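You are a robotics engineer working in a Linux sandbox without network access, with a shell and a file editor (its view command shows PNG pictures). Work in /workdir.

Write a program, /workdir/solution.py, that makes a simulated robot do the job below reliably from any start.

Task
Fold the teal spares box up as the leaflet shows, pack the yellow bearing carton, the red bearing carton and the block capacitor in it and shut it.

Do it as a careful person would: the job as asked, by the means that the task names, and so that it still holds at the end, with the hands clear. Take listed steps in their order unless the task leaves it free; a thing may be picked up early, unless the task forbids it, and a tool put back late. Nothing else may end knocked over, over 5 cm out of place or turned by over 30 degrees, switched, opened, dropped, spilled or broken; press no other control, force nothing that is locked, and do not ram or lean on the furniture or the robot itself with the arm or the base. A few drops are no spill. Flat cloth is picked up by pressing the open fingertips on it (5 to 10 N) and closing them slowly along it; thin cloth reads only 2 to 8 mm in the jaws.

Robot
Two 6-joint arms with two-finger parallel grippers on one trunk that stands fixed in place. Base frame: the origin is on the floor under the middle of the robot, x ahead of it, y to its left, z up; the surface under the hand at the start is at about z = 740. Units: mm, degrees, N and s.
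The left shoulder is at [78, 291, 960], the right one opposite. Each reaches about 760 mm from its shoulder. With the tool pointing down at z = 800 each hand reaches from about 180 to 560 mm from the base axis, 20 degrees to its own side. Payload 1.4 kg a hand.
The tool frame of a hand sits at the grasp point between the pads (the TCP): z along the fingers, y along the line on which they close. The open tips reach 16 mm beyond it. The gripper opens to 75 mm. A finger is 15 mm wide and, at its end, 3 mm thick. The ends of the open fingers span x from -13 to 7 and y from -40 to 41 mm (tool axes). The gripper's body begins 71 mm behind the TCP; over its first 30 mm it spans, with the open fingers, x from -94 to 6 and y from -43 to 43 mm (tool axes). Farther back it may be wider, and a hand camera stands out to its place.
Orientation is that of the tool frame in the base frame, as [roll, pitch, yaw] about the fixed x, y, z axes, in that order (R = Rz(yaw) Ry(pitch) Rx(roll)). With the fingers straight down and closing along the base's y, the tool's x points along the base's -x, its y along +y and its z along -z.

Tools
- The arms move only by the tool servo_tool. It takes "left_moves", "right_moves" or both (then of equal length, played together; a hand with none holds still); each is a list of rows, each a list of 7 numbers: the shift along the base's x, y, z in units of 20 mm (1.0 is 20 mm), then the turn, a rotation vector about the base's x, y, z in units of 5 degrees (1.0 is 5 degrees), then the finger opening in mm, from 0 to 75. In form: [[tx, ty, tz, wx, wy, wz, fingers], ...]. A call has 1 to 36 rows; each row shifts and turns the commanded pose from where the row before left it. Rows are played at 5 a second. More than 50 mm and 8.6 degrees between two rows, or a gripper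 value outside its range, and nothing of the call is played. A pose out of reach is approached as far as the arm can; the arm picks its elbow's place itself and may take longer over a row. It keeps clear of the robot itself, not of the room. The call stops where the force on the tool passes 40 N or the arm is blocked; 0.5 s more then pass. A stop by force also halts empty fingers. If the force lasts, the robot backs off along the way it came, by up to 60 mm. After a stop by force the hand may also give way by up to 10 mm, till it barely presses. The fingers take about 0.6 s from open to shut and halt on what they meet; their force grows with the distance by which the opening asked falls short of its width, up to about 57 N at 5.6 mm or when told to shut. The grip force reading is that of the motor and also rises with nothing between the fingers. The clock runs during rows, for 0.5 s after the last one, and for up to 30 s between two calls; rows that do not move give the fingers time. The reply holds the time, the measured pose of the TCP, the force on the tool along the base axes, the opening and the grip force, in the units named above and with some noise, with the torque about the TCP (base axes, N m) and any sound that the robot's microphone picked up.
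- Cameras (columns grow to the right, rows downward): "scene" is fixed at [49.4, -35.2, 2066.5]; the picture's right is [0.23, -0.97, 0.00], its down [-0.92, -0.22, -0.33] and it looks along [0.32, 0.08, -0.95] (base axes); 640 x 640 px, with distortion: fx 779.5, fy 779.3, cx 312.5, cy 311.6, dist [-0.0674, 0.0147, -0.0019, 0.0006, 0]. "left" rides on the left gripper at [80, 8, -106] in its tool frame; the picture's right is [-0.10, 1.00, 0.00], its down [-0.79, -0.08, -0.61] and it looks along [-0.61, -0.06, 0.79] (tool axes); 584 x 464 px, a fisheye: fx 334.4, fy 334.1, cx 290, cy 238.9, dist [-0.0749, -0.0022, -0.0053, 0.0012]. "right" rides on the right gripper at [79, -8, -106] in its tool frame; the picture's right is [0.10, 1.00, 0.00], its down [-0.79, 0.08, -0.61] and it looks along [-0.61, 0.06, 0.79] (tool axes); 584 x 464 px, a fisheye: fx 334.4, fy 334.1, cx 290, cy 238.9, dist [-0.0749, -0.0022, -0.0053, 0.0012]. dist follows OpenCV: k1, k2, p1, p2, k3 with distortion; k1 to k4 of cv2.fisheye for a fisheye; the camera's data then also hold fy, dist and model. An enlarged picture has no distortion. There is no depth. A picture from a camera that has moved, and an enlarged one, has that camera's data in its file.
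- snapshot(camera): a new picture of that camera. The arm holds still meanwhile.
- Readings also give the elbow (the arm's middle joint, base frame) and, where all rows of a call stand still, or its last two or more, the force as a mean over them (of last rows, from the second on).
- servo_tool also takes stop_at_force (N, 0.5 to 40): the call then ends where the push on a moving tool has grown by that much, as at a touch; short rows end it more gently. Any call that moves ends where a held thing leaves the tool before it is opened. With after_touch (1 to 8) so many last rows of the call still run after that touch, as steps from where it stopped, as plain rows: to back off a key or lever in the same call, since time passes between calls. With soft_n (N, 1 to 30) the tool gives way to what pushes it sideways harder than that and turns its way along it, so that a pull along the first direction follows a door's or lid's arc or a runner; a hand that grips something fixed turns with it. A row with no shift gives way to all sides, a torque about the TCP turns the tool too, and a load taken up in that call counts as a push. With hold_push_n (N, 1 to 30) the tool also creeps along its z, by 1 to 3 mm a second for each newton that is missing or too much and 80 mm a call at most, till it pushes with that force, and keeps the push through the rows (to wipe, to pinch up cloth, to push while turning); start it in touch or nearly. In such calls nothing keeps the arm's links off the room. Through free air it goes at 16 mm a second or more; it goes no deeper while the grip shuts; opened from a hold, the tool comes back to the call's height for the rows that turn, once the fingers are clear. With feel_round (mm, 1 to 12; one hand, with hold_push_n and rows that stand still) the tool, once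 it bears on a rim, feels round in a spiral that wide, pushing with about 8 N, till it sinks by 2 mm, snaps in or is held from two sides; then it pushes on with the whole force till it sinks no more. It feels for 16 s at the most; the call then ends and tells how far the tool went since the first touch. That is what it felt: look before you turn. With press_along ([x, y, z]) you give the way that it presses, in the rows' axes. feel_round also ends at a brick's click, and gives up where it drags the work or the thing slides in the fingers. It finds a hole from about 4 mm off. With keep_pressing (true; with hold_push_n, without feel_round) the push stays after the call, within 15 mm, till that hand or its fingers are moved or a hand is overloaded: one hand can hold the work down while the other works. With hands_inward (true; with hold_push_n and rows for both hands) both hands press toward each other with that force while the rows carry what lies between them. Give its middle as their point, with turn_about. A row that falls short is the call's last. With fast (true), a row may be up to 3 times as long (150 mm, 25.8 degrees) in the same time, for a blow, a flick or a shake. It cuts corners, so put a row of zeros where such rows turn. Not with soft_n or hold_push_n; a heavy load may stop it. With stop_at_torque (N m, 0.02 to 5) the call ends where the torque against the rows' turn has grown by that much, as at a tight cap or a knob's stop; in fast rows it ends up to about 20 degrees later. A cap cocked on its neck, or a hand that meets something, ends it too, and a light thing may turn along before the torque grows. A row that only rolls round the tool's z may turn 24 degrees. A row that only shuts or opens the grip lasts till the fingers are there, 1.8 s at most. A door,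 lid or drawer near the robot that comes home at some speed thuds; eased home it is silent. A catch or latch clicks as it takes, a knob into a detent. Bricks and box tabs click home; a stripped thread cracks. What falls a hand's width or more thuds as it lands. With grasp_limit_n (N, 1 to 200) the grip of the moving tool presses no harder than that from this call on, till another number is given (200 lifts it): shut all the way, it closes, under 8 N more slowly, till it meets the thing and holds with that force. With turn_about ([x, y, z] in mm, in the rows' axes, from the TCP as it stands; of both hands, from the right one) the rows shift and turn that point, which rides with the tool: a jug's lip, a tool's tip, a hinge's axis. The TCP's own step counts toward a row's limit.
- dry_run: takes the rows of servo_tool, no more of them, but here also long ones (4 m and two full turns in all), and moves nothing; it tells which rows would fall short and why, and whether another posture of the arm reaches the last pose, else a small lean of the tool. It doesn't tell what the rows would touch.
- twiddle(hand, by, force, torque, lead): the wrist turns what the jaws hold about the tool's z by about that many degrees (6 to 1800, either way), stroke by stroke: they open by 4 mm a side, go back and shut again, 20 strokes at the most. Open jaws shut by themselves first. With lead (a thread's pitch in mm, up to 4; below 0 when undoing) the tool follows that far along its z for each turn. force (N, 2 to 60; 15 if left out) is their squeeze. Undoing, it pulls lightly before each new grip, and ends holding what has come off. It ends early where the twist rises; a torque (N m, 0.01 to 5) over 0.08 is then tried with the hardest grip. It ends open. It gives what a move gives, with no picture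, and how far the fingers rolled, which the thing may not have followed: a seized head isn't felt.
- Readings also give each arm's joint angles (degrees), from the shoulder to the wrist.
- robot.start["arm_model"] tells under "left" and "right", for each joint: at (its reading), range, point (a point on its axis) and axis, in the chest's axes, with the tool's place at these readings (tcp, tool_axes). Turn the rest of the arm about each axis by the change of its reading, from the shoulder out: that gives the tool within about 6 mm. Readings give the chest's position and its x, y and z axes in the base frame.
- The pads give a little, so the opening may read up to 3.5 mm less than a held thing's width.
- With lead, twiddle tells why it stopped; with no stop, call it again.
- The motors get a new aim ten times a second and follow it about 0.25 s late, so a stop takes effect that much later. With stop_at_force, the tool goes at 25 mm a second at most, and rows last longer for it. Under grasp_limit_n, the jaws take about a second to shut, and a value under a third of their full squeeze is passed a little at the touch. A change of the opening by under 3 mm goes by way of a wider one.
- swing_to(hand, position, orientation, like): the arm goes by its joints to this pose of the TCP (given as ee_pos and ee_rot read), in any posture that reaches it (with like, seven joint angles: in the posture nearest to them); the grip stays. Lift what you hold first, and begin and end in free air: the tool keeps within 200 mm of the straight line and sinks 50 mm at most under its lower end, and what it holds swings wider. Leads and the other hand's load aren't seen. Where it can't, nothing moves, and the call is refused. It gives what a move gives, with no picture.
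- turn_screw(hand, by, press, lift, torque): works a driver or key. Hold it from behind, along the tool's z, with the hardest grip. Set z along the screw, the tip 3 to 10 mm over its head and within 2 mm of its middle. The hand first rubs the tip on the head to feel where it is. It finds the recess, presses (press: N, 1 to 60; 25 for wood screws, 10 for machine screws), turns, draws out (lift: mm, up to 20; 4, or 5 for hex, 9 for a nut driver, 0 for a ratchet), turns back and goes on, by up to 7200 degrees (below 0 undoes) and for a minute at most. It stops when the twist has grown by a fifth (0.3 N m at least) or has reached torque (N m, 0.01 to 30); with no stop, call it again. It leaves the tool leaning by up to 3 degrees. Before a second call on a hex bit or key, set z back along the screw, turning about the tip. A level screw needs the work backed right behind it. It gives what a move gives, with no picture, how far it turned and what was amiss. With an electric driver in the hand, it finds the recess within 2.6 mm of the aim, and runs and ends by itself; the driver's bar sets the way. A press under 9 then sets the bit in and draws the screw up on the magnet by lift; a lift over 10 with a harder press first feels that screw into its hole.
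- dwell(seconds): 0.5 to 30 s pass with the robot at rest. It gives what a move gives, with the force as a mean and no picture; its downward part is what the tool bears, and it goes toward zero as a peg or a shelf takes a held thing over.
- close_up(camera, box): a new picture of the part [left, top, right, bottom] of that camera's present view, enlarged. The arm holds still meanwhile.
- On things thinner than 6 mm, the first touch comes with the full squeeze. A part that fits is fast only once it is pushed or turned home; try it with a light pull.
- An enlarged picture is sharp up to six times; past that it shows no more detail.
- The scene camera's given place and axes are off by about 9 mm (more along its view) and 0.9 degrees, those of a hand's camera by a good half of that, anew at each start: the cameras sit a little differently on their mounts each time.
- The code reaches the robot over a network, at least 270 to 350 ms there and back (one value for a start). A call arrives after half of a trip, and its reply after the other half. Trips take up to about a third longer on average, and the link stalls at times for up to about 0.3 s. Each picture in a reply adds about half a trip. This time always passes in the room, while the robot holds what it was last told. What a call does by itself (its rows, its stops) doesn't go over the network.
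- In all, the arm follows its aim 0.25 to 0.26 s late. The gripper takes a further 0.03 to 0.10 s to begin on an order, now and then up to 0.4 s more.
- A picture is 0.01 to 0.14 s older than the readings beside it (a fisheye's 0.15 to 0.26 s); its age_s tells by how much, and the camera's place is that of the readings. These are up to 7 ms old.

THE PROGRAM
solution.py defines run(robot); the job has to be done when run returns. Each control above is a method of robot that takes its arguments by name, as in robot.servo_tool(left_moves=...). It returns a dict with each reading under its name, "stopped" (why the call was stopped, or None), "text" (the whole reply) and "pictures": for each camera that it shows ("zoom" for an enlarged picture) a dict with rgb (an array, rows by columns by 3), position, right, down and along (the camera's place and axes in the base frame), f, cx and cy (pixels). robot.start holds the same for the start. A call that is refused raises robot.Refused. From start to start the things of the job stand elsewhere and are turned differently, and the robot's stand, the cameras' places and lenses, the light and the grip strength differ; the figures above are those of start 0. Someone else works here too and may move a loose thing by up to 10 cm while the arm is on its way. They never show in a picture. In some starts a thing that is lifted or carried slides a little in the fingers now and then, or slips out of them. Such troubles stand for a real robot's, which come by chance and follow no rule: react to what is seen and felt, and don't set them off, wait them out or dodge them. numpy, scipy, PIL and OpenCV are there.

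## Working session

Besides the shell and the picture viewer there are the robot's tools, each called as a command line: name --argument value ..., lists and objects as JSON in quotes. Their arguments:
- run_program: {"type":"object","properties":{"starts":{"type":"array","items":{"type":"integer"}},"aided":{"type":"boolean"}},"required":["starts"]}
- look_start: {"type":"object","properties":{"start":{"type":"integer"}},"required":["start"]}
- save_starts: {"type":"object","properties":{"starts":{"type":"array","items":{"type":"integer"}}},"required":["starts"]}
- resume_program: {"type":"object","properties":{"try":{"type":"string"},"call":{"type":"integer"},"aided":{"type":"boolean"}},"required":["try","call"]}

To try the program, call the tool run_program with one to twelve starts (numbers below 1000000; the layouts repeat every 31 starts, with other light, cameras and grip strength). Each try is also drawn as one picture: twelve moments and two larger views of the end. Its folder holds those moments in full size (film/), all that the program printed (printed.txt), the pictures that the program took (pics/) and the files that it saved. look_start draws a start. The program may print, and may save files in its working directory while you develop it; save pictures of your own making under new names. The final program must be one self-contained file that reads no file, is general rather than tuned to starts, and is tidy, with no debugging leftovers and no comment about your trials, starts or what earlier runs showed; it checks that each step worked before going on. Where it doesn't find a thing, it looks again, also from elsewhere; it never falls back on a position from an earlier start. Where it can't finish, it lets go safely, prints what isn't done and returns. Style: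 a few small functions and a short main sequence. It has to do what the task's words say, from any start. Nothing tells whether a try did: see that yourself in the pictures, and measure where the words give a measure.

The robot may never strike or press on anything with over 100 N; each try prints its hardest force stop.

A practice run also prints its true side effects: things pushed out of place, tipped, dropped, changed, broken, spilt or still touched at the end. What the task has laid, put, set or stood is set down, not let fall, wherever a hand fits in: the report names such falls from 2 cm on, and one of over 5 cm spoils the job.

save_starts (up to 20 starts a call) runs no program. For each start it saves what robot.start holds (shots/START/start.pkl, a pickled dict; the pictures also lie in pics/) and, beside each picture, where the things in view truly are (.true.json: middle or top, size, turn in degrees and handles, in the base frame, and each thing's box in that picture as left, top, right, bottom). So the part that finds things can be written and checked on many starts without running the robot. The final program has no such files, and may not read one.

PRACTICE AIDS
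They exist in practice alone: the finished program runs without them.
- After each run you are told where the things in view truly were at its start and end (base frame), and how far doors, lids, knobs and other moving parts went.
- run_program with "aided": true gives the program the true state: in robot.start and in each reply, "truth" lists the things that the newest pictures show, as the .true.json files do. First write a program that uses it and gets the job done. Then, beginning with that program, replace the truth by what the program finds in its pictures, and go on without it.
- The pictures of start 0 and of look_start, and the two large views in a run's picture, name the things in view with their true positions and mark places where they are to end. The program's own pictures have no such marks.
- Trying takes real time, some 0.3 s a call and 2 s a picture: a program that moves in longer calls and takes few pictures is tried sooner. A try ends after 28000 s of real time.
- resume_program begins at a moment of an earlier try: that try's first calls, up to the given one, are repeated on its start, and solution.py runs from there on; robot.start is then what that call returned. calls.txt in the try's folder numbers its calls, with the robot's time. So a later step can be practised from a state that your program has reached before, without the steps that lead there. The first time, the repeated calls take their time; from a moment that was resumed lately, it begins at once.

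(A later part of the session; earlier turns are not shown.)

```bash
cd /workdir; cat src/d_fold.py
```

```text
# ---------------------------------------------------------------- folding

def crease_moment(angle):
    """N mm for each mm of a crease's length, while it is bent for the first time."""
    return np.interp(angle, [0, 10, 28, 60, 90, 180], [0, 1.1, 2.05, 1.65, 1.3, 1.15])


def along_and_normal(angle):
    return heading(angle)[:2], heading(angle + 90)[:2]


class Section:
    """A hand that works across one crease, in the upright plane through a point of it."""

    def __init__(self, cell, name, hand, camera, pitch=0):
        self.cell, self.name, self.hand, self.frame = cell, name, hand, cell.box.frame
        panel = PANELS[name]
        self.camera, self.pitch, self.out = panel.out + camera, pitch, panel.out
        self.hinge = np.array([*panel.hinge, 6.3 * abs(np.sin(np.radians(pitch)))])
        self.outer = np.sign(aim((0, 0, 0), self.camera)[:3, 1] @ heading(self.out))
        outline = np.array(panel.outline) - panel.hinge
        self.length = 46.5 if name == "inner wall" else (outline @ heading(self.out)[:2]).max()
        self.span = np.ptp(outline @ heading(self.out + 90)[:2])

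    def finger(self, side, spot, lean, width, force=(0, 0), opening=None):
        """The way point with the outer (1) or inner (-1) finger's end at a spot (outward, up), leaning outward."""
        plane = np.stack([heading(self.out), UP], 1)
        pose = aim(self.hinge + plane @ spot, self.camera, self.pitch, lean, self.out)
        return way_in(self.frame, pose, width if opening is None else opening, plane @ force, side * self.outer * width / 2)

    def poker(self, spot, force=(0, 0)):
        """The way point with the shut fingers' end at a spot."""
        return self.finger(0, spot, 4, 0, force)

    def pushing(self, angle, share=1.0):
        """The way point that bends the panel at an angle: on its edge up to upright, then on its back."""
        along, normal = along_and_normal(angle)
        on_back = np.interp(angle, [75, 100], [0, 1])
        radius = self.length - 11 * on_back
        spot = CARD / 2 * ([0, 1] - normal) + radius * along + (1 - on_back) * np.array([3.5, -5]) - 2.5 * on_back * normal
        dip = np.interp(angle, [8, 20, 30, 60, 100, 180], [-8, 0, 6, 10, 14, 85])
        force = crease_moment(max(angle, 22)) * self.span / radius / np.sin(np.radians(max(angle, 22) - dip))
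        return self.poker(spot, -share * force * heading(dip)[:2])

    def move(self, ways, **how):
        self.cell.move({self.hand: ways}, **how)

    def look(self):
        self.frame = self.cell.sight(self.hand)


def nip(cell, *job, lean=18):
    """Press the blank down with one finger and lift a panel's edge with the other, till it stays a little raised."""
    work = Section(cell, *job)
    width = min(work.length + 27, OPEN)
    level = np.degrees(CARD / width)
    cell.send(work.hand, work.finger(-1, (-22, 62), level, width))
    work.look()
    landing = work.finger(-1, (-22, CARD), level, width)._replace(push=np.r_[-18 * UP, 0, 0, 0])
    press_down(cell, {work.hand: landing})
    felt = cell.arms[work.hand].pose @ np.linalg.inv(landing.pose)
    cell.robot.say("   felt", (cell.arms[work.hand].pose - landing.pose)[:3, 3], np.linalg.inv(cell.box.frame)[:3, :3] @ turn_between(landing.pose, cell.arms[work.hand].pose))  #dbg

    def pinching(angle, force, opening, both=0.0):
        way = work.finger(-1, (-22, CARD), angle, work.length + 21.5 + angle / 9, force, opening)
        return Way(felt @ way.pose @ turn([0, min(angle + 18, 0) * 0.6, 0]), opening, way.push - np.r_[both * UP, 0, 0, 0])

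    work.move([landing._replace(pose=felt @ landing.pose, push=pinching(level, (0, -18), 0, 5).push)])
    work.move([pinching(level, (-1, -18), 0, 5)], wait=4, grip=8)
    work.move([pinching(level, (-4, -20), 0, 5)] + [pinching(angle, (-6, -25), 0) for angle in np.arange(-4, -lean - 1, -7)], grip=15)
    work.move([pinching(-lean, (0, -force), OPEN) for force in (15, 5, 1)]
              + [work.finger(-1, (-22, 55), -8, work.length + 20, opening=OPEN)], step=13)
    cell.box.expect_angle(work.name, 11, 3)


def take_hold(cell, hand, start, hold, force):
    """Bring one hand to the start of its work, and hold the blank down with the other."""
    other, (spot, *posture) = other_hand(hand), hold
    pose = aim((*spot, CARD), *posture)
    cell.travel(**{hand: start, other: raised(way_in(cell.box.frame, pose, 0), 62)})
    press_down(cell, {other: way_in(cell.sight(other), pose, 0, (0, 0, -force))})
    cell.holder = other


def push_over(cell, job, hold, goal, seconds, force):
    """Push a raised edge toward its crease till the panel stands, then bend it on to a goal and keep it there a while."""
    work = Section(cell, *job)
    take_hold(cell, work.hand, work.poker((work.length + 11, 62)), hold, 20)
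    work.look()
    start, free = cell.box.angle(work.name), min(goal - 35, 100)
    ways = [work.pushing(angle) for angle in np.r_[20:70, 70:goal + 1:1.5] if angle > min(start, 90) - 10]
    if start < 30:
        press_down(cell, {work.hand: work.poker((work.length + 11, 0), (0, -2))})
        work.move([work.poker((work.length + 3, 0.5), (-push, -1.5)) for push in (0.5, 3, 6)]
                  + [work.pushing(angle) for angle in (8, 8, 12, 16, 20)], step=3)
    else:
        work.move([work.poker((work.length + 11, 30)), raised(ways[0], 0)], step=10)
    sweep(cell, work.hand, ways, 11)
    work.move([work.pushing(goal, force / np.linalg.norm(work.pushing(goal).push[:3]))], wait=5 * seconds)
    work.move([work.pushing(angle, 0.3) for angle in np.linspace(goal, free, 6)] + [work.pushing(free, 0)]
              + [work.poker((22 + 100 - free, height)) for height in (40, 70)], step=11)
    cell.box.expect_angle(work.name, min(0.61 * goal - 5 + seconds / 5, 96), 5)
    for name, panel in PANELS.items():
        if panel.parent == work.name:
            cell.box.expect_angle(name, -5, 5)
    let_go(cell, [cell.holder], 62)


def turn_ear(cell, name, hand, flip, hold):
    """Clamp an ear from above and turn it in, far past square."""
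    panel = PANELS[name]
    sense, side = -np.sign(panel.hinge[0] * panel.hinge[1]), np.sign(panel.hinge[1])
    corner = np.array([panel.hinge[0], 76.5 * side, 0])
    start = np.clip(cell.box.angle(name), 30, 90)

    def clamping(angle, width, rise=0.0):
        toward = panel.out + sense * angle
        return way_in(cell.box.frame, aim(corner + 43 * heading(toward) + (30 + rise) * UP, toward + flip), width)

    def astride(rise):
        ear = carry(panel_poses(cell.box.shape)[NAMES.index(name)], corner + 43 * heading(panel.out) + (0, 38 * side, CARD / 2))
        way = clamping(start, 54, rise)
        across = way.pose[:3, 1]
        return way._replace(pose=shift(across * (across @ (ear - way.pose[:3, 3]))) @ way.pose)

    take_hold(cell, hand, astride(45), hold, 10)
    cell.sight(hand)
    cell.move({hand: [astride(25), astride(0)]}, step=9, wait=1)
    cell.move({hand: [clamping(start, 0)]}, wait=3, grip=30)
    cell.move({hand: [clamping(angle, 0, 1.5) for angle in np.linspace(start, 156, 24)]}, wait=30, grip=30)
    cell.move({hand: [clamping(angle, 0) for angle in np.linspace(156, 88, 10)]}, grip=30)
    cell.move({hand: [clamping(88, 30), clamping(88, 30), clamping(88, 30, 45)]}, step=14)
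    cell.box.expect_angle(name, 87)
    let_go(cell, [cell.holder], 62)


def drag(cell, goal):
    """Clamp a standing side from above and take the box by it to a place."""
    def carrying(work):
        held = np.linalg.inv(work.frame) @ work.finger(0, (0, 26), 0, 0).pose
        return [on_table(place) @ held for place in slide_path(cell.box.place, goal)]

    work = max((Section(cell, f"{side} side", hand, camera, pitch) for side in HANDS if cell.box.angle(f"{side} side") > 60
                for hand in HANDS for camera in (90, -90) for pitch in (-20, 0, 20)),
               key=lambda work: min(comfort(work.hand, carrying(work)).min(), 45) - abs(work.pitch) / 4)
    cell.robot.say("drag", work.name, work.hand, work.camera - work.out, work.pitch, comfort(work.hand, carrying(work)).min())  #dbg
    cell.send(work.hand, work.finger(0, (0, 75), 0, 50))
    work.look()
    work.move([work.finger(0, (0, 60), 0, 50), work.finger(0, (0, 26), 0, 50)], step=12)
    work.move([work.finger(0, (0, 26), 0, 0)], wait=4, grip=45)
    work.move([Way(pose, 0) for pose in carrying(work)], step=14, wait=1, grip=45)
    cell.box.expect_place(goal)
    work.frame = cell.box.frame
    work.move([work.finger(0, (0, height), 0, 40) for height in (26, 26, 26, 75)], step=14)
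    survey(cell, work.hand)


def lifting(work, side, length, angle, lean, width, under):
    """The way point at which a leaning finger carries the end of a row of panels up about the first crease."""
    along, normal = along_and_normal(angle)
    spot = length * along + CARD / 2 * ([0, 1] - normal) - under * heading(90 - lean)[:2] + [3.5 * (side < 1), 0]
    force = crease_moment(0.75 * max(angle, 8)) * work.span / length
    return work.finger(side, spot, lean, width, force * normal - np.interp(angle, [0, 20, 50], [4, 3.5, 0]) * along)


def get_under(work, side, length, lean, width):
    press_down(work.cell, {work.hand: work.finger(side, (length + 10, 0.5), lean, width, (0, -2.5))})
    work.move([work.finger(side, (length + 3.5 * (side < 1) - 1, 1), lean, width, force) for force in ((-1, -2), (-3.5, -1))], step=3)


def rolling(work, angle):
    """The way point at which the inner finger rolls the inner wall over the top of the front wall."""
    along, normal = along_and_normal(90 + angle)
    spot = (-3.4, 49.5) + np.interp(angle, [50, 100], [24, 33]) * along - 4.8 * normal
    force = np.interp(angle, [0, 20, 45, 100, 150], [3, 6, 9.5, 6.5, 6]) * (normal - 0.2 * along)
    return work.finger(-1, spot, np.interp(angle, [90, 150], [20, -4]), np.interp(angle, [90, 150], [45, 34]), force)


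def roll_strip(work):
    """Push the raised strip up and over the ears with the inner finger."""
    box = work.cell.box
    edge = carry(np.linalg.inv(box.frame) @ panel_poses(box.shape)[NAMES.index("inner wall")], (-173, 0, 0)) - work.hinge
    length = np.clip(np.linalg.norm(edge) + 2, 75, 100)
    ways = [lifting(work, -1, length, angle, np.interp(angle, [40, 80], [24, 20]), np.interp(angle, [45, 85], [0, 45]),
                    np.interp(angle, [4, 60, 90], [6, 14, 25])) for angle in range(4, 91) if angle > min(box.angle("front wall"), 80) - 10]
    if box.angle("front wall") < 14:
        get_under(work, -1, length + 1.5, 24, 0)
    else:
        work.move([work.finger(-1, (111, 62), 24, 0), raised(ways[0], 0)], step=10)
    sweep(work.cell, work.hand, ways, 12)
    sweep(work.cell, work.hand, [rolling(work, angle) for angle in range(0, 151)], 18)


def fold_front(cell, job, hold):
    """Roll the front wall over, squeeze its two walls together till the tabs click home, and press its top down."""
    work = Section(cell, *job)
    rolled = cell.box.angle("front wall") > 75 and cell.box.angle("wall top") + cell.box.angle("inner wall") > 140
    take_hold(cell, work.hand, work.finger(0, (-10, 75), -14, 50) if rolled else work.finger(-1, (111, 62), 24, 0), hold, 22)
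    work.look()
    if rolled:
        work.move([work.finger(0, (-10, height), -14, 50) for height in (66, 24)], step=10)
    else:
        roll_strip(work)
    work.move([work.finger(-1, (-19, 20), -14, 30, (3, -5))], wait=1)
    work.move([work.finger(0, (-1, 22), -14, 0, (0, -4))], wait=6, grip=35)
    work.move([work.finger(0, (1, 22), -22, 0, (0, -7))], wait=3, grip=20)
    work.move([work.finger(0, (-1, height), -14, 40) for height in (22, 22, 22, 70)], step=14)
    if cell.clicks:
        work.move([work.finger(0, (-4.5, 70), 0, 0)], wait=2)
        press_down(cell, {work.hand: work.finger(0, (-4.5, 51), 0, 0, (0, -14))})
        work.move([work.finger(0, (-4.5, height), 0, 0) for height in (51, 75)], step=14)
    let_go(cell, [cell.holder], 62)
    for name in ("front wall", "wall top", "inner wall", "left side", "right side", "left front ear", "right front ear"):
        cell.box.expect_angle(name, 90, 1)


def on_lid(wall, lid, far, under=0.0):
    """A spot so far along the lid and so far under its middle plane, with the back wall and the lid at these angles."""
    along, normal = along_and_normal(wall + lid)
    return (0, CARD / 2) + 48.2 * heading(wall)[:2] + far * along + under * normal


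def raise_lid(work):
    """Clamp the flap and swing the lid and the back wall up by it, till they stay raised."""
    flap = np.clip(work.cell.box.angle("flap"), 45, 62)

    def clamping(angle, width, rise=0.0, pull=0.0):
        along, normal = along_and_normal(angle)
        lean = 82 - flap - angle
        spot = on_lid(angle, 0, 133) + 17 * heading(angle + flap)[:2] + rise * heading(90 - lean)[:2]
        return work.finger(0, spot, lean, width, pull * (normal + 0.7 * along))

    work.move([clamping(0, 40, 45), clamping(0, 40)], step=10)
    work.move([clamping(0, 0)], wait=3, grip=40)
    work.move([clamping(angle, 0, 0, 1.5) for angle in range(3, 40, 3)], step=10, wait=15, grip=40)
    work.move([clamping(angle, 0) for angle in np.linspace(39, 15, 8)], step=12, grip=40)
    work.move([clamping(15, 44), clamping(15, 44), clamping(15, 44, 45)], step=12)
    work.move([work.finger(1, spot, 30, 70) for spot in ((240, 95), (192, 15))], step=14)


def lower_lid(work, clamp):
    """With the front wall clamped, fold the back wall up and the lid over, till the wings are inside."""
    cell = work.cell

    def closing(lid, far=112, width=70):
        along, normal = along_and_normal(90 + lid)
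        return work.finger(1, on_lid(90, lid, far, -3), 30, width, 180 / far * (normal - 0.2 * along))

    cell.travel(**{work.hand: work.finger(0, (210, 70), 24, 40), clamp.hand: clamp.finger(0, (-3.4, 75), 0, 40)})
    clamp.look()
    clamp.move([clamp.finger(0, (-3.4, height), 0, 40) for height in (66, 24)], step=10)
    clamp.move([clamp.finger(0, (-3.4, 24), 0, 0, (0, -4))], wait=3)
    cell.holder = clamp.hand
    work.look()
    raise_lid(work)
    sweep(cell, work.hand, [lifting(work, 1, 181, angle, 30, 70, 20) for angle in range(9, 91)], 10)
    work.move([closing(lid) for lid in range(0, 26, 5)], step=8)
    cell.holder = None
    clamp.move([clamp.finger(0, (-3.4, 24), 0, 26)] * 3 + [clamp.finger(0, (4, 56), 10, 26), clamp.finger(0, (110, 62), 10, 0)], step=14)
    work.move([closing(lid) for lid in range(30, 71, 5)], step=7, wait=10)
    cell.box.expect_angle("back wall", 88, 2)
    cell.box.expect_angle("lid", 71, 4)
    work.look()
    work.move([closing(70, 112 - 3.8 * step, 70 - 5 * step) for step in range(15)], wait=1)
    cell.box.expect_angle("lid", 73, 4)


def steer(cell, goals, bias):
    """Take both hands to way points under load, adding what they fall short by to their bias."""
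    for _ in range(3):
        cell.move({hand: [way._replace(pose=shift(bias[hand]) @ way.pose)] for hand, way in goals.items()}, step=4)
        misses = {hand: (way.pose - cell.arms[hand].pose)[:3, 3] for hand, way in goals.items()}
        cell.robot.say("   steer", *[misses[hand] @ cell.box.frame[:3, :3] for hand in goals])  #dbg
        if np.abs(list(misses.values())).max() < 1.5:
            return
        for hand, miss in misses.items():
            bias[hand] += miss


def tuck_flap(back, front):
    """Hold the lid nearly shut from behind, bend the flap in front just enough to go inside, and press the lid home."""
    cell, rest = back.cell, back.cell.box.angle("flap")

    def holding_lid(lid, lean, width=62, force=3.2, prop=0.0):
        way = back.finger(-1, on_lid(86, lid, 58, -2), lean, width + 2, force * along_and_normal(86 + lid)[1], opening=width)
        return way._replace(push=way.push + back.finger(1, (0, 0), lean, width, (-prop, 0)).push)

    def tucking(lid, flap, share=1.0, off=1.4):
        along, normal = along_and_normal(86 + lid + flap)
        force = share * np.interp(flap, [rest - 5, 98], [0, 6.5]) * normal
        return {front.hand: front.finger(1, on_lid(86, lid, 133) + 23 * along - off * normal, -25, 6, force, opening=0),
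                back.hand: holding_lid(lid, 104 - lid, prop=force[0])}

    back.move([holding_lid(73, 10, width) for width in range(0, 73, 6)] + [holding_lid(73, 10, 72)])
    back.move([holding_lid(73, 31, 72), holding_lid(73, 31, 72), holding_lid(72, 32, 67), holding_lid(72, 32)], wait=1)
    front.frame = back.frame
    front.move([tucking(72, rest - 10, off=16)[front.hand]], step=14, wait=1)
    front.look()
    bias = {hand: np.zeros(3) for hand in HANDS}
    for flap in np.linspace(rest - 12, 82, 4):
        steer(cell, tucking(72, flap), bias)
    for flap in (96, 102, 108, 114):
        steer(cell, tucking(72, flap), bias)
        goals = tucking(81, flap)
        cell.move({hand: [way._replace(pose=shift(bias[hand]) @ way.pose)] for hand, way in goals.items()}, step=4, wait=2)
        cell.robot.say("   high", (cell.arms[front.hand].pose - goals[front.hand].pose)[2, 3])  #dbg
        if (cell.arms[front.hand].pose - goals[front.hand].pose)[2, 3] < 6:
            break
    cell.move({hand: [way] for hand, way in tucking(81, 90, 0).items()}, step=3)
    front.move([front.finger(0, spot, -25, 0) for spot in ((-145, 70), (-140, 95), (-115, 85))], step=10)
    for lid, force in ((86, 0), (90, 2), (92.5, 2.5)):
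        cell.move({front.hand: [front.finger(0, on_lid(86, lid, 118, -2.5), -25, 0, (0, -force))],
                   back.hand: [holding_lid(lid, 106 - lid, force=2)]}, step=4, wait=1)
    cell.box.expect_angle("lid", 92, 4)
    cell.box.expect_angle("flap", 87, 1)
    let_go(cell, [back.hand], 60)
    let_go(cell, [front.hand], 60)
```

```bash
cd /workdir; cat src/e_items.py src/f_main.py; cat dev_full.py; cat build.py
```

```text
# ---------------------------------------------------------------- the things to pack

# A thing's size, its place on the box's floor and a test of its colour, given as shares of the table's.
Item = namedtuple("Item", "size slot colour")
ITEMS = {
    "yellow bearing carton": Item((40, 40, 17), (-17, -30), lambda r, g, b: (b < 0.74 * r) & (g > 0.72 * r) & (r > 0.3)),
    "red bearing carton": Item((43, 43, 17), (-17, 30), lambda r, g, b: (g < 0.72 * r) & (r > 0.25)),
    "block capacitor": Item((47, 32, 20), (37, 0), lambda r, g, b: (b > 1.15 * r) & (g < 1.6 * r) & (r < 0.55))}
CUBOID = np.array(list(np.ndindex(2, 2, 2))) - [0.5, 0.5, 0]
FINE = np.stack(np.meshgrid(np.arange(150, 850, 1.5), np.arange(-580, 580, 1.5), [TABLE], indexing="ij"), -1)[:, :, 0]
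# Where the left hand looks round from: x, y, height, the camera's heading and the pitch. The right one mirrors it.
LOOKOUTS = [(330, 290, 160, 180, 0), (330, 130, 160, 160, -4), (400, 370, 160, 195, 8), (450, 190, 160, 165, 20)]
PARKING = [(x, y) for x in range(300, 571, 30) for y in range(-390, 391, 30)]
ELBOW_ROOM = 40
PLAY = [(22, 0, 0), (-22, 0, 0), (0, 22, 0), (0, -22, 0)]
LOW, HIGH = 32, 68  # how high things are carried over the table, and over the box's walls


def centroid(outline):
    moments = cv2.moments(outline)
    return np.array([moments["m10"], moments["m01"]]) / moments["m00"]


def match_outline(blob, size, origin):
    """How well a block of a size, seen from origin, can cover a blob on the table's plane, and at what place."""
    def shadow(place):
        corners = carry(on_table(place), CUBOID * size) - origin
        return cv2.convexHull((origin + corners * (TABLE - origin[2]) / corners[:, 2:])[:, :2].astype("f4"))

    place, matches = np.r_[centroid(blob), 0], []
    for place[2] in range(0, 180, 3):
        place[:2] += centroid(blob) - centroid(shadow(place))
        common = cv2.intersectConvexConvex(blob, shadow(place))[0]
        matches.append((common / (cv2.contourArea(blob) + cv2.contourArea(shadow(place)) - common), *place))
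    return max(matches)


def find_item(view, eye, item):
    """The best match (quality, x, y, heading) for a thing in a picture."""
    rgb = cv2.GaussianBlur(view.picture["rgb"].astype("f4"), (0, 0), 0.7)
    coloured = item.colour(*np.moveaxis(rgb / np.median(rgb[view.teal < -0.08], 0), -1, 0))
    pixels = project(view.picture, eye, FINE)
    mask = cv2.morphologyEx((sample(coloured * view.lit, pixels) > 0.5).astype("u1"), cv2.MORPH_CLOSE, np.ones((5, 5)))
    mask = cv2.morphologyEx(mask, cv2.MORPH_OPEN, np.ones((3, 3)))
    blue = sample(rgb[..., 2], pixels)
    backdrop = sample((np.abs(view.teal) > 0.07) & ~coloured, pixels)
    matches = [(0, 0, 0, 0)]
    for contour in cv2.findContours(mask, cv2.RETR_LIST, cv2.CHAIN_APPROX_SIMPLE)[0]:
        hull = cv2.convexHull(contour)
        whole = (hull > 0).all() and (hull < np.subtract(mask.shape[::-1], 1)).all()
        if whole and 400 < cv2.contourArea(hull) < 3000 and min(cv2.minAreaRect(hull)[1]) > 14:
            inside = cv2.fillConvexPoly(np.zeros_like(mask), hull, 1)
            around = cv2.dilate(inside, np.ones((15, 15))) > cv2.dilate(inside, np.ones((5, 5)))
            dark, bright = np.percentile(blue[cv2.erode(inside, np.ones((7, 7))) > 0], [15, 95])
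            if backdrop[around].mean() > 0.55 and mask[inside > 0].mean() > 0.55 and bright > 1.6 * dark + 10:
                matches.append(match_outline(FINE[hull[:, 0, 1], hull[:, 0, 0], :2].astype("f4"), item.size, eye[:3, 3]))
    return max(matches)


def spot_item(cell, name, hand):
    """Bring a thing's place up to date from a hand's camera; False if it does not show."""
    view = cell.picture(hand)
    quality, *place = find_item(view, cell.box.eye(cell.arms[hand], view), ITEMS[name])
    cell.robot.say("   spot", name, hand, 100 * quality, np.array(place), cell.robot.item(name))  #dbg
    if quality > 0.7:
        cell.items[name] = np.array(place)
    return quality > 0.7


def place_of(cell, name):
    """Where a thing lies; if that is not known, both hands look round for it."""
    if name in cell.items or any(spot_item(cell, name, hand) for hand in HANDS):
        return cell.items[name]
    for x, y, height, camera, pitch in LOOKOUTS:
        for hand, sign in zip(HANDS, (1, -1)):
            cell.send(hand, Way(aim((x, sign * y, TABLE + height), sign * camera, pitch), OPEN))
            if spot_item(cell, name, hand):
                return cell.items[name]
    raise Trouble(f"the {name} was not found")


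def find_items(cell):
    """Note the things that show plainly in the first pictures."""
    views = [View(picture) for picture in cell.robot.start["pictures"].values()]
    for name, item in ITEMS.items():
        quality, *place = max(find_item(view, camera_pose(view.picture), item) for view in views)
        cell.robot.say("   first", name, 100 * quality, np.array(place), cell.robot.item(name))  #dbg
        if quality > 0.78:
            cell.items[name] = np.array(place)


def worth(margin):
    """What a margin of comfort counts: a lack of it much, plenty of it nothing more."""
    return np.minimum(np.minimum(8 * margin - 70, margin), 30)


def gripping(point, camera, pitch):
    return aim(np.add(point, UP * (3.5 + 6.3 * abs(np.sin(np.radians(pitch))))), camera, pitch)


def locate(cell, name, hand, grip):
    """Look for a thing from above a grip, then from higher up, where glare falls elsewhere, then everywhere."""
    for pose in (shift(UP * 62) @ grip, shift(UP * 100) @ grip @ shift([30, 30, 0])):
        cell.send(hand, Way(pose, OPEN))
        if spot_item(cell, name, hand):
            return
    del cell.items[name]
    place_of(cell, name)


def others(cell, name):
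    return np.reshape([place for other, place in cell.items.items() if other != name], (-1, 3))


def best_grip(cell, name, hand, pitch):
    """The merit and the pose of the best grip on a thing, for a hand at a pitch."""
    x, y, angle = place_of(cell, name)
    walls, options = standing(cell.box.shape), []
    for quarter in range(4):
        grip = gripping((x, y, TABLE), angle + 90 * quarter, pitch)
        room = min(min(gap(walls, finger) - 16, gap(others(cell, name), finger) - 38) for finger in carry(grip, [(-4, 38, 0), (-4, -38, 0)]))
        merit = worth(comfort(hand, [grip, shift(UP * 80) @ grip], x + 45).min()) + 2 * min(room, 0)
        options.append((merit + 25 * (quarter % 2) * (ITEMS[name].size[0] != ITEMS[name].size[1]), grip))
    return max(options, key=lambda option: option[0])


def pick(cell, name, hand, pitch):
    """Look at a thing from near by till it is where it was expected, then grip it."""
    for _ in range(4):
        before, grip = cell.items[name], best_grip(cell, name, hand, pitch)[1]
        locate(cell, name, hand, grip)
        merit, seen = best_grip(cell, name, hand, pitch)
        if merit < -50 and np.linalg.norm((cell.items[name] - before)[:2]) > 25:
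            break
        if np.linalg.norm((seen - grip)[:3, 3]) < 18 and np.linalg.norm(turn_between(grip, seen)) < 25:
            way = Way(seen, OPEN)
            cell.move({hand: [raised(way, 50), raised(way, 26)]}, step=14)
            cell.move({hand: [way]}, wait=1)
            cell.carrier = hand
            cell.move({hand: [way._replace(width=0)]}, wait=5, grip=30)
            if not ITEMS[name].size[1] - 7 < cell.arms[hand].width < ITEMS[name].size[0] + 3:
                break
            return
    raise Trouble(f"the {name} was not gripped")


def set_down(cell, name, hand, drop):
    """Carry the held thing low to a pose of the hand, lower it till it rests and let go."""
    arm, walls, frame = cell.arms[hand], standing(cell.box.shape), cell.box.frame
    width = arm.width
    del cell.items[name]
    ways = route(hand, arm.way, Way(shift(UP * (TABLE + LOW - drop[2, 3])) @ drop, 0), TABLE + LOW)
    cell.move({hand: [raised(way, np.interp(gap(walls, way.pose[:3, 3]), [75, 120], [HIGH - LOW, 0])) for way in ways]}, step=30, wait=1, grip=30)
    if panel_at(carry(np.linalg.inv(frame), drop[:3, 3])) == NAMES.index("floor"):
        with suppress(Trouble):
            drop = cell.sight(hand) @ np.linalg.inv(frame) @ drop
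    way = Way(drop, 0)
    cell.move({hand: [raised(way, 18)]}, step=12, grip=30)
    cell.move({hand: [way, way._replace(push=np.r_[-3 * UP, 0, 0, 0])]}, step=4, wait=2, grip=30)
    if arm.width < width - 8:
        raise Trouble(f"the {name} slipped out of the fingers")
    cell.carrier = None
    cell.items[name] = np.r_[drop[:2, 3], np.degrees(np.arctan2(drop[1, 1], drop[0, 1]))]
    way = way._replace(width=width + 13)
    cell.move({hand: [way, way, way, raised(way, 25), raised(way, 62)]}, step=12)
    locate(cell, name, hand, drop)


def move_item(cell, name, drops, pitches):
    """Take a thing to the best of some drops, each a merit, a point and the camera's heading by hand."""
    options = []
    for hand in HANDS:
        for pitch in pitches:
            poses = np.array([gripping(point, cameras[hand], pitch) for _, point, cameras in drops])
            from_other = np.abs(poses[:, 1, 3] - SHOULDERS[other_hand(hand)][1]) - 160
            merits = worth(np.minimum(comfort(hand, poses), from_other)) + [merit for merit, _, _ in drops]
            options.append((merits.max() + best_grip(cell, name, hand, pitch)[0] - abs(pitch) / 3, hand, pitch, poses[merits.argmax()]))
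    merit, hand, pitch, drop = max(options, key=lambda option: option[0])
    cell.robot.say("move", name, hand, pitch, merit, drop[:3, 3])  #dbg
    pick(cell, name, hand, pitch)
    set_down(cell, name, hand, drop)


def parking_merit(cell, name, swept, point):
    """How free a point is of the blank's way and of the other things, and how well a hand reaches it."""
    room = min(gap(swept, point), gap(others(cell, name), point) - 25)
    return min(room - ELBOW_ROOM, (540 - gap(np.array(list(SHOULDERS.values())), point)) / 2, 25)


def park(cell, name, swept):
    """Put a thing where it is out of the way and in easy reach."""
    drops = []
    for point in PARKING:
        cameras = {hand: np.degrees(np.arctan2(*(shoulder[:2] - point)[::-1])) for hand, shoulder in SHOULDERS.items()}
        merit = 2 * parking_merit(cell, name, swept, point) - np.linalg.norm(place_of(cell, name)[:2] - point) / 15
        drops.append((merit, (*point, TABLE), cameras))
    move_item(cell, name, drops, (-12, 0, 15, 28, 40, 48))


def clear_way(cell, places):
    """Park the things that lie where the blank goes on its way to some places, or too far off to be packed from there."""
    def in_the_way(name):
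        point = place_of(cell, name)
        return gap(swept, point) < ELBOW_ROOM or gap(np.array(list(SHOULDERS.values())), point) > 540

    legs = [slide_path(*leg)[::2] for leg in zip([cell.box.place, *places], places)]
    swept = swept_by(np.concatenate(legs + [places + play for play in PLAY]))
    for name in [name for name in ITEMS if in_the_way(name)]:
        persist(cell, lambda: park(cell, name, swept), lambda: not in_the_way(name))


def packed(cell, name):
    """Whether a thing lies in the box, clear of where the flap and the wings go."""
    corners = carry(np.linalg.inv(cell.box.frame) @ on_table(place_of(cell, name)), CUBOID * ITEMS[name].size)
    return -52 < corners[:, 0].min() and corners[:, 0].max() < 74 and np.abs(corners[:, 1]).max() < 70


def put_in(cell, name):
    cameras = {"left": cell.box.shape[2] + 180, "right": cell.box.shape[2]}
    move_item(cell, name, [(0, carry(cell.box.frame, (*ITEMS[name].slot, CARD)), cameras)], (10, 22))


# ---------------------------------------------------------------- the job

# Where the box has to lie for the arms to reach their work: x, y and the heading of the lid.
STATIONS = np.array([[390.0, -60, -45], [362, -28, -25], [360, 45, -82], [360, 85, -82]])
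# How far a panel is bent, for how many seconds and with what force, and the least angle that it has to keep.
Bend = namedtuple("Bend", "goal seconds force least")
SIDE, WING, FLAP = Bend(147, 16, 13, 83), Bend(170, 0, 7.5, 89), Bend(88, 0, 4, 35)
# For each panel: the station, the hand, its camera's side and its pitches for nipping and for pushing, and the other
# hand's hold, which is a spot and a posture.
FLAPS = {
    "right side": (0, "right", -90, 0, -30, ((0, 10), -120, 0, 22, 180), SIDE),
    "left side": (1, "left", 90, 3, 0, ((0, -30), 0, 0, 12, -120), SIDE),
    "left wing": (3, "right", 90, 0, -30, ((200, -30), 150, 0, 22, 180), WING),
    "right wing": (3, "right", -90, -5, -30, ((200, 10), -120, 0, 22, 180), WING),
    "flap": (3, "right", -90, 5, 0, ((140, 0), 120, 0, 22, 180), FLAP)}
# For each ear: the hand, its camera's side and the other hand's hold.
EARS = {
    "left back ear": ("right", 0, ((-150, 0), -120, 0, 0, 0)),
    "right back ear": ("right", 180, ((-150, 0), -90, 0, 12, 180)),
    "left front ear": ("left", 0, ((160, 0), -150, 0, 0, 0)),
    "right front ear": ("left", 180, ((220, 0), -150, 0, 0, 0))}


def bring(cell, station):
    """Have the box lie at a station; while its front is still flat, nothing may lie in its way."""
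    def there():
        miss = cell.box.place - STATIONS[station]
        return np.linalg.norm(miss[:2]) < 20 and abs(wrap(miss[2])) < 6

    if station < 3:
        clear_way(cell, STATIONS[station:3])
    if not there():
        move = drag if max(cell.box.angle(f"{side} side") for side in HANDS) > 60 else slide
        persist(cell, lambda: move(cell, STATIONS[station]), there, tries=12)


def seen_angle(cell, hand, name):
    survey(cell, hand, [{name: angle} for angle in range(0, 101, 25)])
    return cell.box.angle(name)


def find(cell, _):
    find_items(cell)
    find_box(cell)


def fold_flap(cell, name):
    station, hand, camera, nip_pitch, pitch, hold, bend = FLAPS[name]

    def fold():
        bring(cell, station)
        if cell.box.angle(name) < 20:
            nip(cell, name, hand, camera, nip_pitch)
        push_over(cell, (name, hand, camera, pitch), hold, *bend[:3])

    persist(cell, fold, lambda: seen_angle(cell, hand, name) > bend.least)


def fold_ear(cell, name):
    def fold():
        bring(cell, 2)
        turn_ear(cell, name, *EARS[name])

    persist(cell, fold, lambda: seen_angle(cell, EARS[name][0], name) > 78)


def fold_wall(cell, name):
    strip = (name, "wall top", "inner wall")

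    def fold():
        bring(cell, 2)
        if sum(map(cell.box.angle, strip)) < 22:
            nip(cell, "inner wall", "left", 90, 0, lean=32)
        fold_front(cell, (name, "left", 90, -15), ((40, 0), -120, 0, 22, -60))

    def locked():
        shapes = [(0, 0, 0), (10, 5, 15), (35, 5, 15), (50, 35, 25), (80, 65, 50)]
        survey(cell, "left", [dict(zip(strip, shape)) for shape in shapes if cell.clicks < 2])
        return cell.clicks >= 2

    cell.clicks = 0
    persist(cell, fold, locked)


def pack(cell, name):
    persist(cell, lambda: put_in(cell, name), lambda: packed(cell, name), tries=5)


def shut(cell, name):
    def close():
        bring(cell, 3)
        back = Section(cell, "back wall", "right", -90, 20)
        lower_lid(back, Section(cell, "front wall", "left", 90, -24))
        tuck_flap(back, Section(cell, "back wall", "left", -90, -10))

    def stays_shut():
        cell.robot.dwell(seconds=5)
        shapes = [(0, 0), (25, 10), (48, 15), (48, 45), (86, 78)]
        survey(cell, "left", [{"back wall": wall, name: lid} for wall, lid in shapes])
        return cell.box.angle("back wall") + cell.box.angle(name) > 172

    persist(cell, close, stays_shut, tries=3)


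STEPS = [("find", find, "box"), ("fold", fold_flap, "right side"), ("fold", fold_flap, "left side"),
         *[("fold", fold_ear, name) for name in EARS], ("fold", fold_wall, "front wall"),
         *[("fold", fold_flap, name) for name in ("left wing", "right wing", "flap")],
         *[("pack", pack, name) for name in ITEMS], ("shut", shut, "lid")]


def run(robot):
    cell = Cell(robot)
    for number, (_, step, name) in enumerate(STEPS):
        try:
            step(cell, name)
        except Trouble as trouble:
            print(f"Stopped, as {trouble}. Not done:", ", ".join(f"{verb} the {name}" for verb, _, name in STEPS[number:]))
            break
    with recovering(cell):
        withdraw(cell)
        cell.travel(**HOMES)
import sys; sys.path.insert(0,'/workdir')
from spy import *
def run(robot):
    s,c=begin(robot); job(s)
#!/usr/bin/env python3
"""build.py dev -> core.py (with #dbg lines); build.py final -> solution.py without them"""
import glob,sys,re
t=''.join(open(f).read() for f in sorted(glob.glob('/workdir/src/?_*.py')))
if sys.argv[1:]==['final']:
    open('/workdir/solution.py','w').write(''.join(l for l in t.splitlines(True) if '#dbg' not in l))
open('/workdir/core.py','w').write(t)
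```

```bash
cd /workdir; cat spy.py; cat lk.py; cat sh.py; cat sum.py
```

```text
"""dev harness: logs, checkpoints"""
import sys,os,re,pickle,time,copy; sys.path.insert(0,'/workdir')
import numpy as np
from core import *
import core
np.set_printoptions(precision=1,suppress=True,linewidth=220)
def start_no(): return int(re.search(r'start(\d+)',os.getcwd()).group(1))
def short(n): return ''.join(w[0] for w in n.split()) if ' ' in n else n
def f(a,p=1): return '['+' '.join(f'{x:.{p}f}' for x in a)+']'
class Spy:
    def __init__(s,robot,n=0):
        s.r=robot; s.start=robot.start; s.n=n; s.out=open('out.txt','w'); s.last=robot.start; s.looks=[]; s.moves=[]; s.truth={}; s.t=0; s.cell=None; s.Refused=robot.Refused; s.note(robot.start)
    def __getattr__(s,k):
        fn=getattr(s.r,k)
        def call(**kw):
            r=fn(**kw); s.n+=1; s.last=r; s.t=r.get('time',s.t)
            s.note(r)
            return r
        return call
    def note(s,r):
        for t in r.get('truth',[]): s.truth[t['name']+str(t.get('size',[''])[0] if 'carton' in t['name'] else '')]=t
    def item(s,name):
        t=[t for t in s.truth.values() if t.get('size',[0])[0]==ITEMS[name].size[0]]
        return f(np.r_[t[0]['centre'],t[0]['yaw']%180,t[0]['tilt']],0) if t else '-'
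    def ang(s):
        o=''
        for t in s.last.get('truth',[]):
            if t['name']=='teal spares box': o=f"box({t['centre'][0]:.0f},{t['centre'][1]:.0f},{t['centre'][2]-741:.0f},{wrap(t['yaw']+90):.0f},t{t['tilt']}) "+o
            if 'now' in t and abs(t['now'])>1.5: o+=f"{short(t['name'][16:])}={t['now']:.0f} "
        return o
    def say(s,*a): print(f'{s.n} {s.t:.0f}s',*[f(x) if isinstance(x,np.ndarray) else f'{x:.1f}' if isinstance(x,float) else x for x in a],file=s.out,flush=True)
    def played(s,cell,routes,done):
        o=''; B=np.linalg.inv(cell.box.frame)
        for h in routes:
            a=cell.arms[h]; p=(B@a.pose)[:3,3]; o+=f" {h[0]}{f(p,0)}"+(f" e{f(p-(B@a.way.pose)[:3,3],0)}" if done else '')+f" w{a.width:.0f}"+(f" F{f(B[:3,:3]@a.way.push[:3],0)}" if a.way.push.any() else '')
            if done: s.moves.append((s.n,h,a.joints,a.wanted,a.slack.copy(),0,a.way.push,a.adrift,s.last[h+'_ft_force']))
        snd=[l for l in s.last['text'].splitlines() if re.search('sound|click|thud|short|heard|snap|micro',l,re.I)]
        s.say('  .'+o,s.ang(),(s.last['stopped'] or '')[:150],' '.join(snd)[:200])
    def looking(s,cell,hand,view,guesses=()):
        a=cell.arms[hand]; s.looks.append(dict(n=s.n,hand=hand,state=cell.box.state.copy(),cover=cell.box.cover.copy(),mount=a.mount,lens=a.lens,truth=copy.deepcopy(s.truth),guesses=guesses,pic={k:(cv2.imencode('.png',v)[1] if k=='rgb' else v) for k,v in view.picture.items()}))
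    def looked(s,cell,hand):
        b=cell.box; s.looks[-1]['after']=b.state.copy(); s.say('look',hand[0],b.last[0],b.last[1],str(b.last[2]).replace(',',''),f(b.shape[:3]),'off',f(cell.arms[hand].offsets),' '.join(f'{short(n)}={b.angle(n):.0f}' for n in NAMES[1:] if abs(b.angle(n))>2))
    def film(s,r=190,p=(0,0,20)):
        sc=s.scene; q=carry(s.cell.box.frame,p); c=project(sc,camera_pose(sc),q); k=r*sc['f']/np.linalg.norm(q-sc['position'])
        s.close_up(camera='scene',box=[int(x) for x in np.clip([c[0]-k,c[1]-k,c[0]+k,c[1]+k],0,639)]); s.say('film')
    def check(s,name):
        c=s.cell; r=c.robot; c.robot=None; pickle.dump((s.n,c,s.scene),open(f'ck_{name}.pkl','wb')); c.robot=r; s.say('=====',name); s.dump()
    def dump(s): pickle.dump((s.looks,s.moves),open('log.pkl','wb'))
def begin(robot,ck=None):
    s=Spy(robot)
    if ck:
        s.n,cell,s.scene=pickle.load(open(ck,'rb')); cell.robot=s; cell.__dict__.setdefault('items',{}); cell.__dict__.setdefault('clicks',0); cell.__dict__.setdefault('carrier',None); b=cell.box; b.shape=b.state[12:]
        for i,a in enumerate(cell.arms.values()): a.offsets=b.state[6*i:6*i+6]
    else: cell=Cell(s); s.scene={k:v for k,v in robot.start['pictures']['scene'].items() if k!='rgb'}
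    s.cell=cell
    return s,cell
def steps(s,seq,after=None,tries=1):
    import traceback
    names=[n for n,_ in seq]; bad=0
    for n,fn in seq[names.index(after)+1 if after else 0:]:
        try: fn()
        except Trouble as e:
            s.say('TROUBLE',e); bad+=1
            try: s.film(); withdraw(s.cell)
            except Trouble as e: s.say('TROUBLE2',e); break
            if bad>tries: break
        except Exception: s.say('EXC',traceback.format_exc()[-700:]); break
        s.check(n)
    s.dump()
def job(s,after=None,until=None,extra=()):
    """run core.STEPS with checkpoints"""
    import traceback
    seq=[(n.replace(' ','_').split('_bearing')[0],fn,n) for _,fn,n in STEPS]; names=[q[0] for q in seq]
    for key,fn,n in seq[names.index(after)+1 if after else 0:names.index(until)+1 if until else None]:
        try: fn(s.cell,n)
        except Trouble as e: s.say('GAVE UP',key,e); break
        except Exception: s.say('EXC',traceback.format_exc()[-900:]); break
        s.check(key)
    else: s.say('ALL DONE')
    s.dump()
#!/usr/bin/env python3
"""lk.py RUN:n ... : replay looks and draw them (green found, red wrong, yellow neither)"""
import sys,pickle; sys.path.insert(0,'/workdir')
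from spy import *
from types import SimpleNamespace as NS
import functools,glob
@functools.cache
def looks(run): return pickle.load(open(glob.glob(f'/workdir/runs/{run.replace("_","_start")}/log.pkl')[0],'rb'))[0]
def load(l):
    pic=dict(l['pic']); pic['rgb']=cv2.imdecode(pic['rgb'],1)
    arms={h:NS(name=h,lens=l['lens'],mount=l['mount']) for h in HANDS}; T=Tracker(arms); T.state[:]=l['state']; T.cover=l['cover'].copy()
    return T,arms[l['hand']],View(pic)
def true_angles(l):
    o={}
    for t in l['truth'].values():
        if 'now' in t: o[t['name'][16:].replace('lid wing','wing').replace('lid flap','flap')]=t['now']
    return o
def draw(T,arm,view,state,text=''):
    eye=T.eye(arm,view,state); im=(255*(view.picture['rgb'][...,::-1]/255)**0.7).astype('u1').copy()
    _,px,ac=view.rim(state[12:],eye); found=view.edges(px,ac,3)[1]; r,w=view.compare(state[12:],eye); im[w]=(255,0,255)
    for p,a in zip(px,found): cv2.circle(im,tuple(map(int,p)),1,(0,255,0) if a else (0,255,255),-1)
    cv2.putText(im,f'{text} {found.sum()} {w.sum()}',(4,16),0,.5,(255,255,255)); return im
def sheet(ims,cols=3):
    while len(ims)%cols: ims.append(ims[0]*0)
    cv2.imwrite('/workdir/tmp/a.png',np.vstack([np.hstack(ims[k:k+cols]) for k in range(0,len(ims),cols)]))
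if __name__=='__main__':
    ims=[]
    for a in sys.argv[1:]:
        run,n=a.split(':'); l=min(looks(run),key=lambda l:abs(l['n']-int(n))); T,arm,view=load(l)
        try: T.update(arm,view,l['guesses']); ok='ok'
        except Trouble: ok='REJ'
        st=T.best.state; tr=true_angles(l)
        print(run,l['n'],l['hand'],ok,T.last,f(st[12:15],0),' '.join(f"{short(n)}={st[14+i]:.0f}/{tr.get(n,np.nan):.0f}" for i,n in enumerate(NAMES) if i and (abs(st[14+i]-tr.get(n,st[14+i]))>4)))
        ims.append(draw(T,arm,view,st,f'{run}:{l["n"]}'))
    sheet(ims,min(3,len(ims)))
#!/usr/bin/env python3
"""sh.py run_start from [to] [-l]: compact view of out.txt"""
import sys,re
L=open(f'runs/{sys.argv[1]}/out.txt').read().splitlines(); a=[x for x in sys.argv[2:] if x[0]!='-']
def at(k): 
    if k.isdigit(): return next((i for i,l in enumerate(L) if l.split()[:1] and l.split()[0].isdigit() and int(l.split()[0])>=int(k)),len(L))
    return next((i for i,l in enumerate(L) if l.endswith('===== '+k)),len(L))
i=at(a[0]) if a else 0; j=at(a[1])+1 if len(a)>1 else len(L); prev={}; out=[]
for l in L[i:j]:
    if re.search(r'look [lr]  |film',l) and '-l' not in sys.argv: continue
    if l.startswith(' '):
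        continue
    if 'sweep' in l and out: out[-1]+=' S'+'/'.join(l.split()[3:]); continue
    l=re.sub(r' \d+s +\.?','',l,count=1); l=l.replace('-0 ','0 ').replace('-0]','0]').replace(' w0','')
    if 'look' not in l:
        def same(m):
            k,v=m.group(1),m.group(2)
            if prev.get(k)==v: return ''
            prev[k]=v; return m.group(0)
        l=re.sub(r' (\w+)=(-?\d+)',same,l); l=re.sub(r' (box)(\(.*?\))',same,l)
        l=re.sub(r' ([lr])(\[[^]]*\] e\[[^]]*\])',same,l)
    out.append(re.sub(' +',' ',l)[:230])
print('\n'.join(out))
#!/usr/bin/env python3
import sys,glob,re
for d in sorted(glob.glob(f'runs/{sys.argv[1]}_start*')):
    o=[]
    try: L=open(d+'/out.txt').read().splitlines()
    except: continue
    for i,l in enumerate(L):
        w=l.split()
        if '=====' in l: o.append(''.join(x[0] for x in w[-1].split('_'))+'@'+w[0])
        elif re.search('TROUBLE|GAVE|SURVEY|ALL DONE|AGAIN',l): o.append('<'+w[0]+' '+re.sub(r'TROUBLE |a move was stopped: |\(\d+, \d+, \[.*','',' '.join(w[2:]))[:55]+'>')
        elif 'EXC' in l: o.append('EXC '+' '.join(L[-5:])[-330:])
    print(d[5:],' '.join(o))
```

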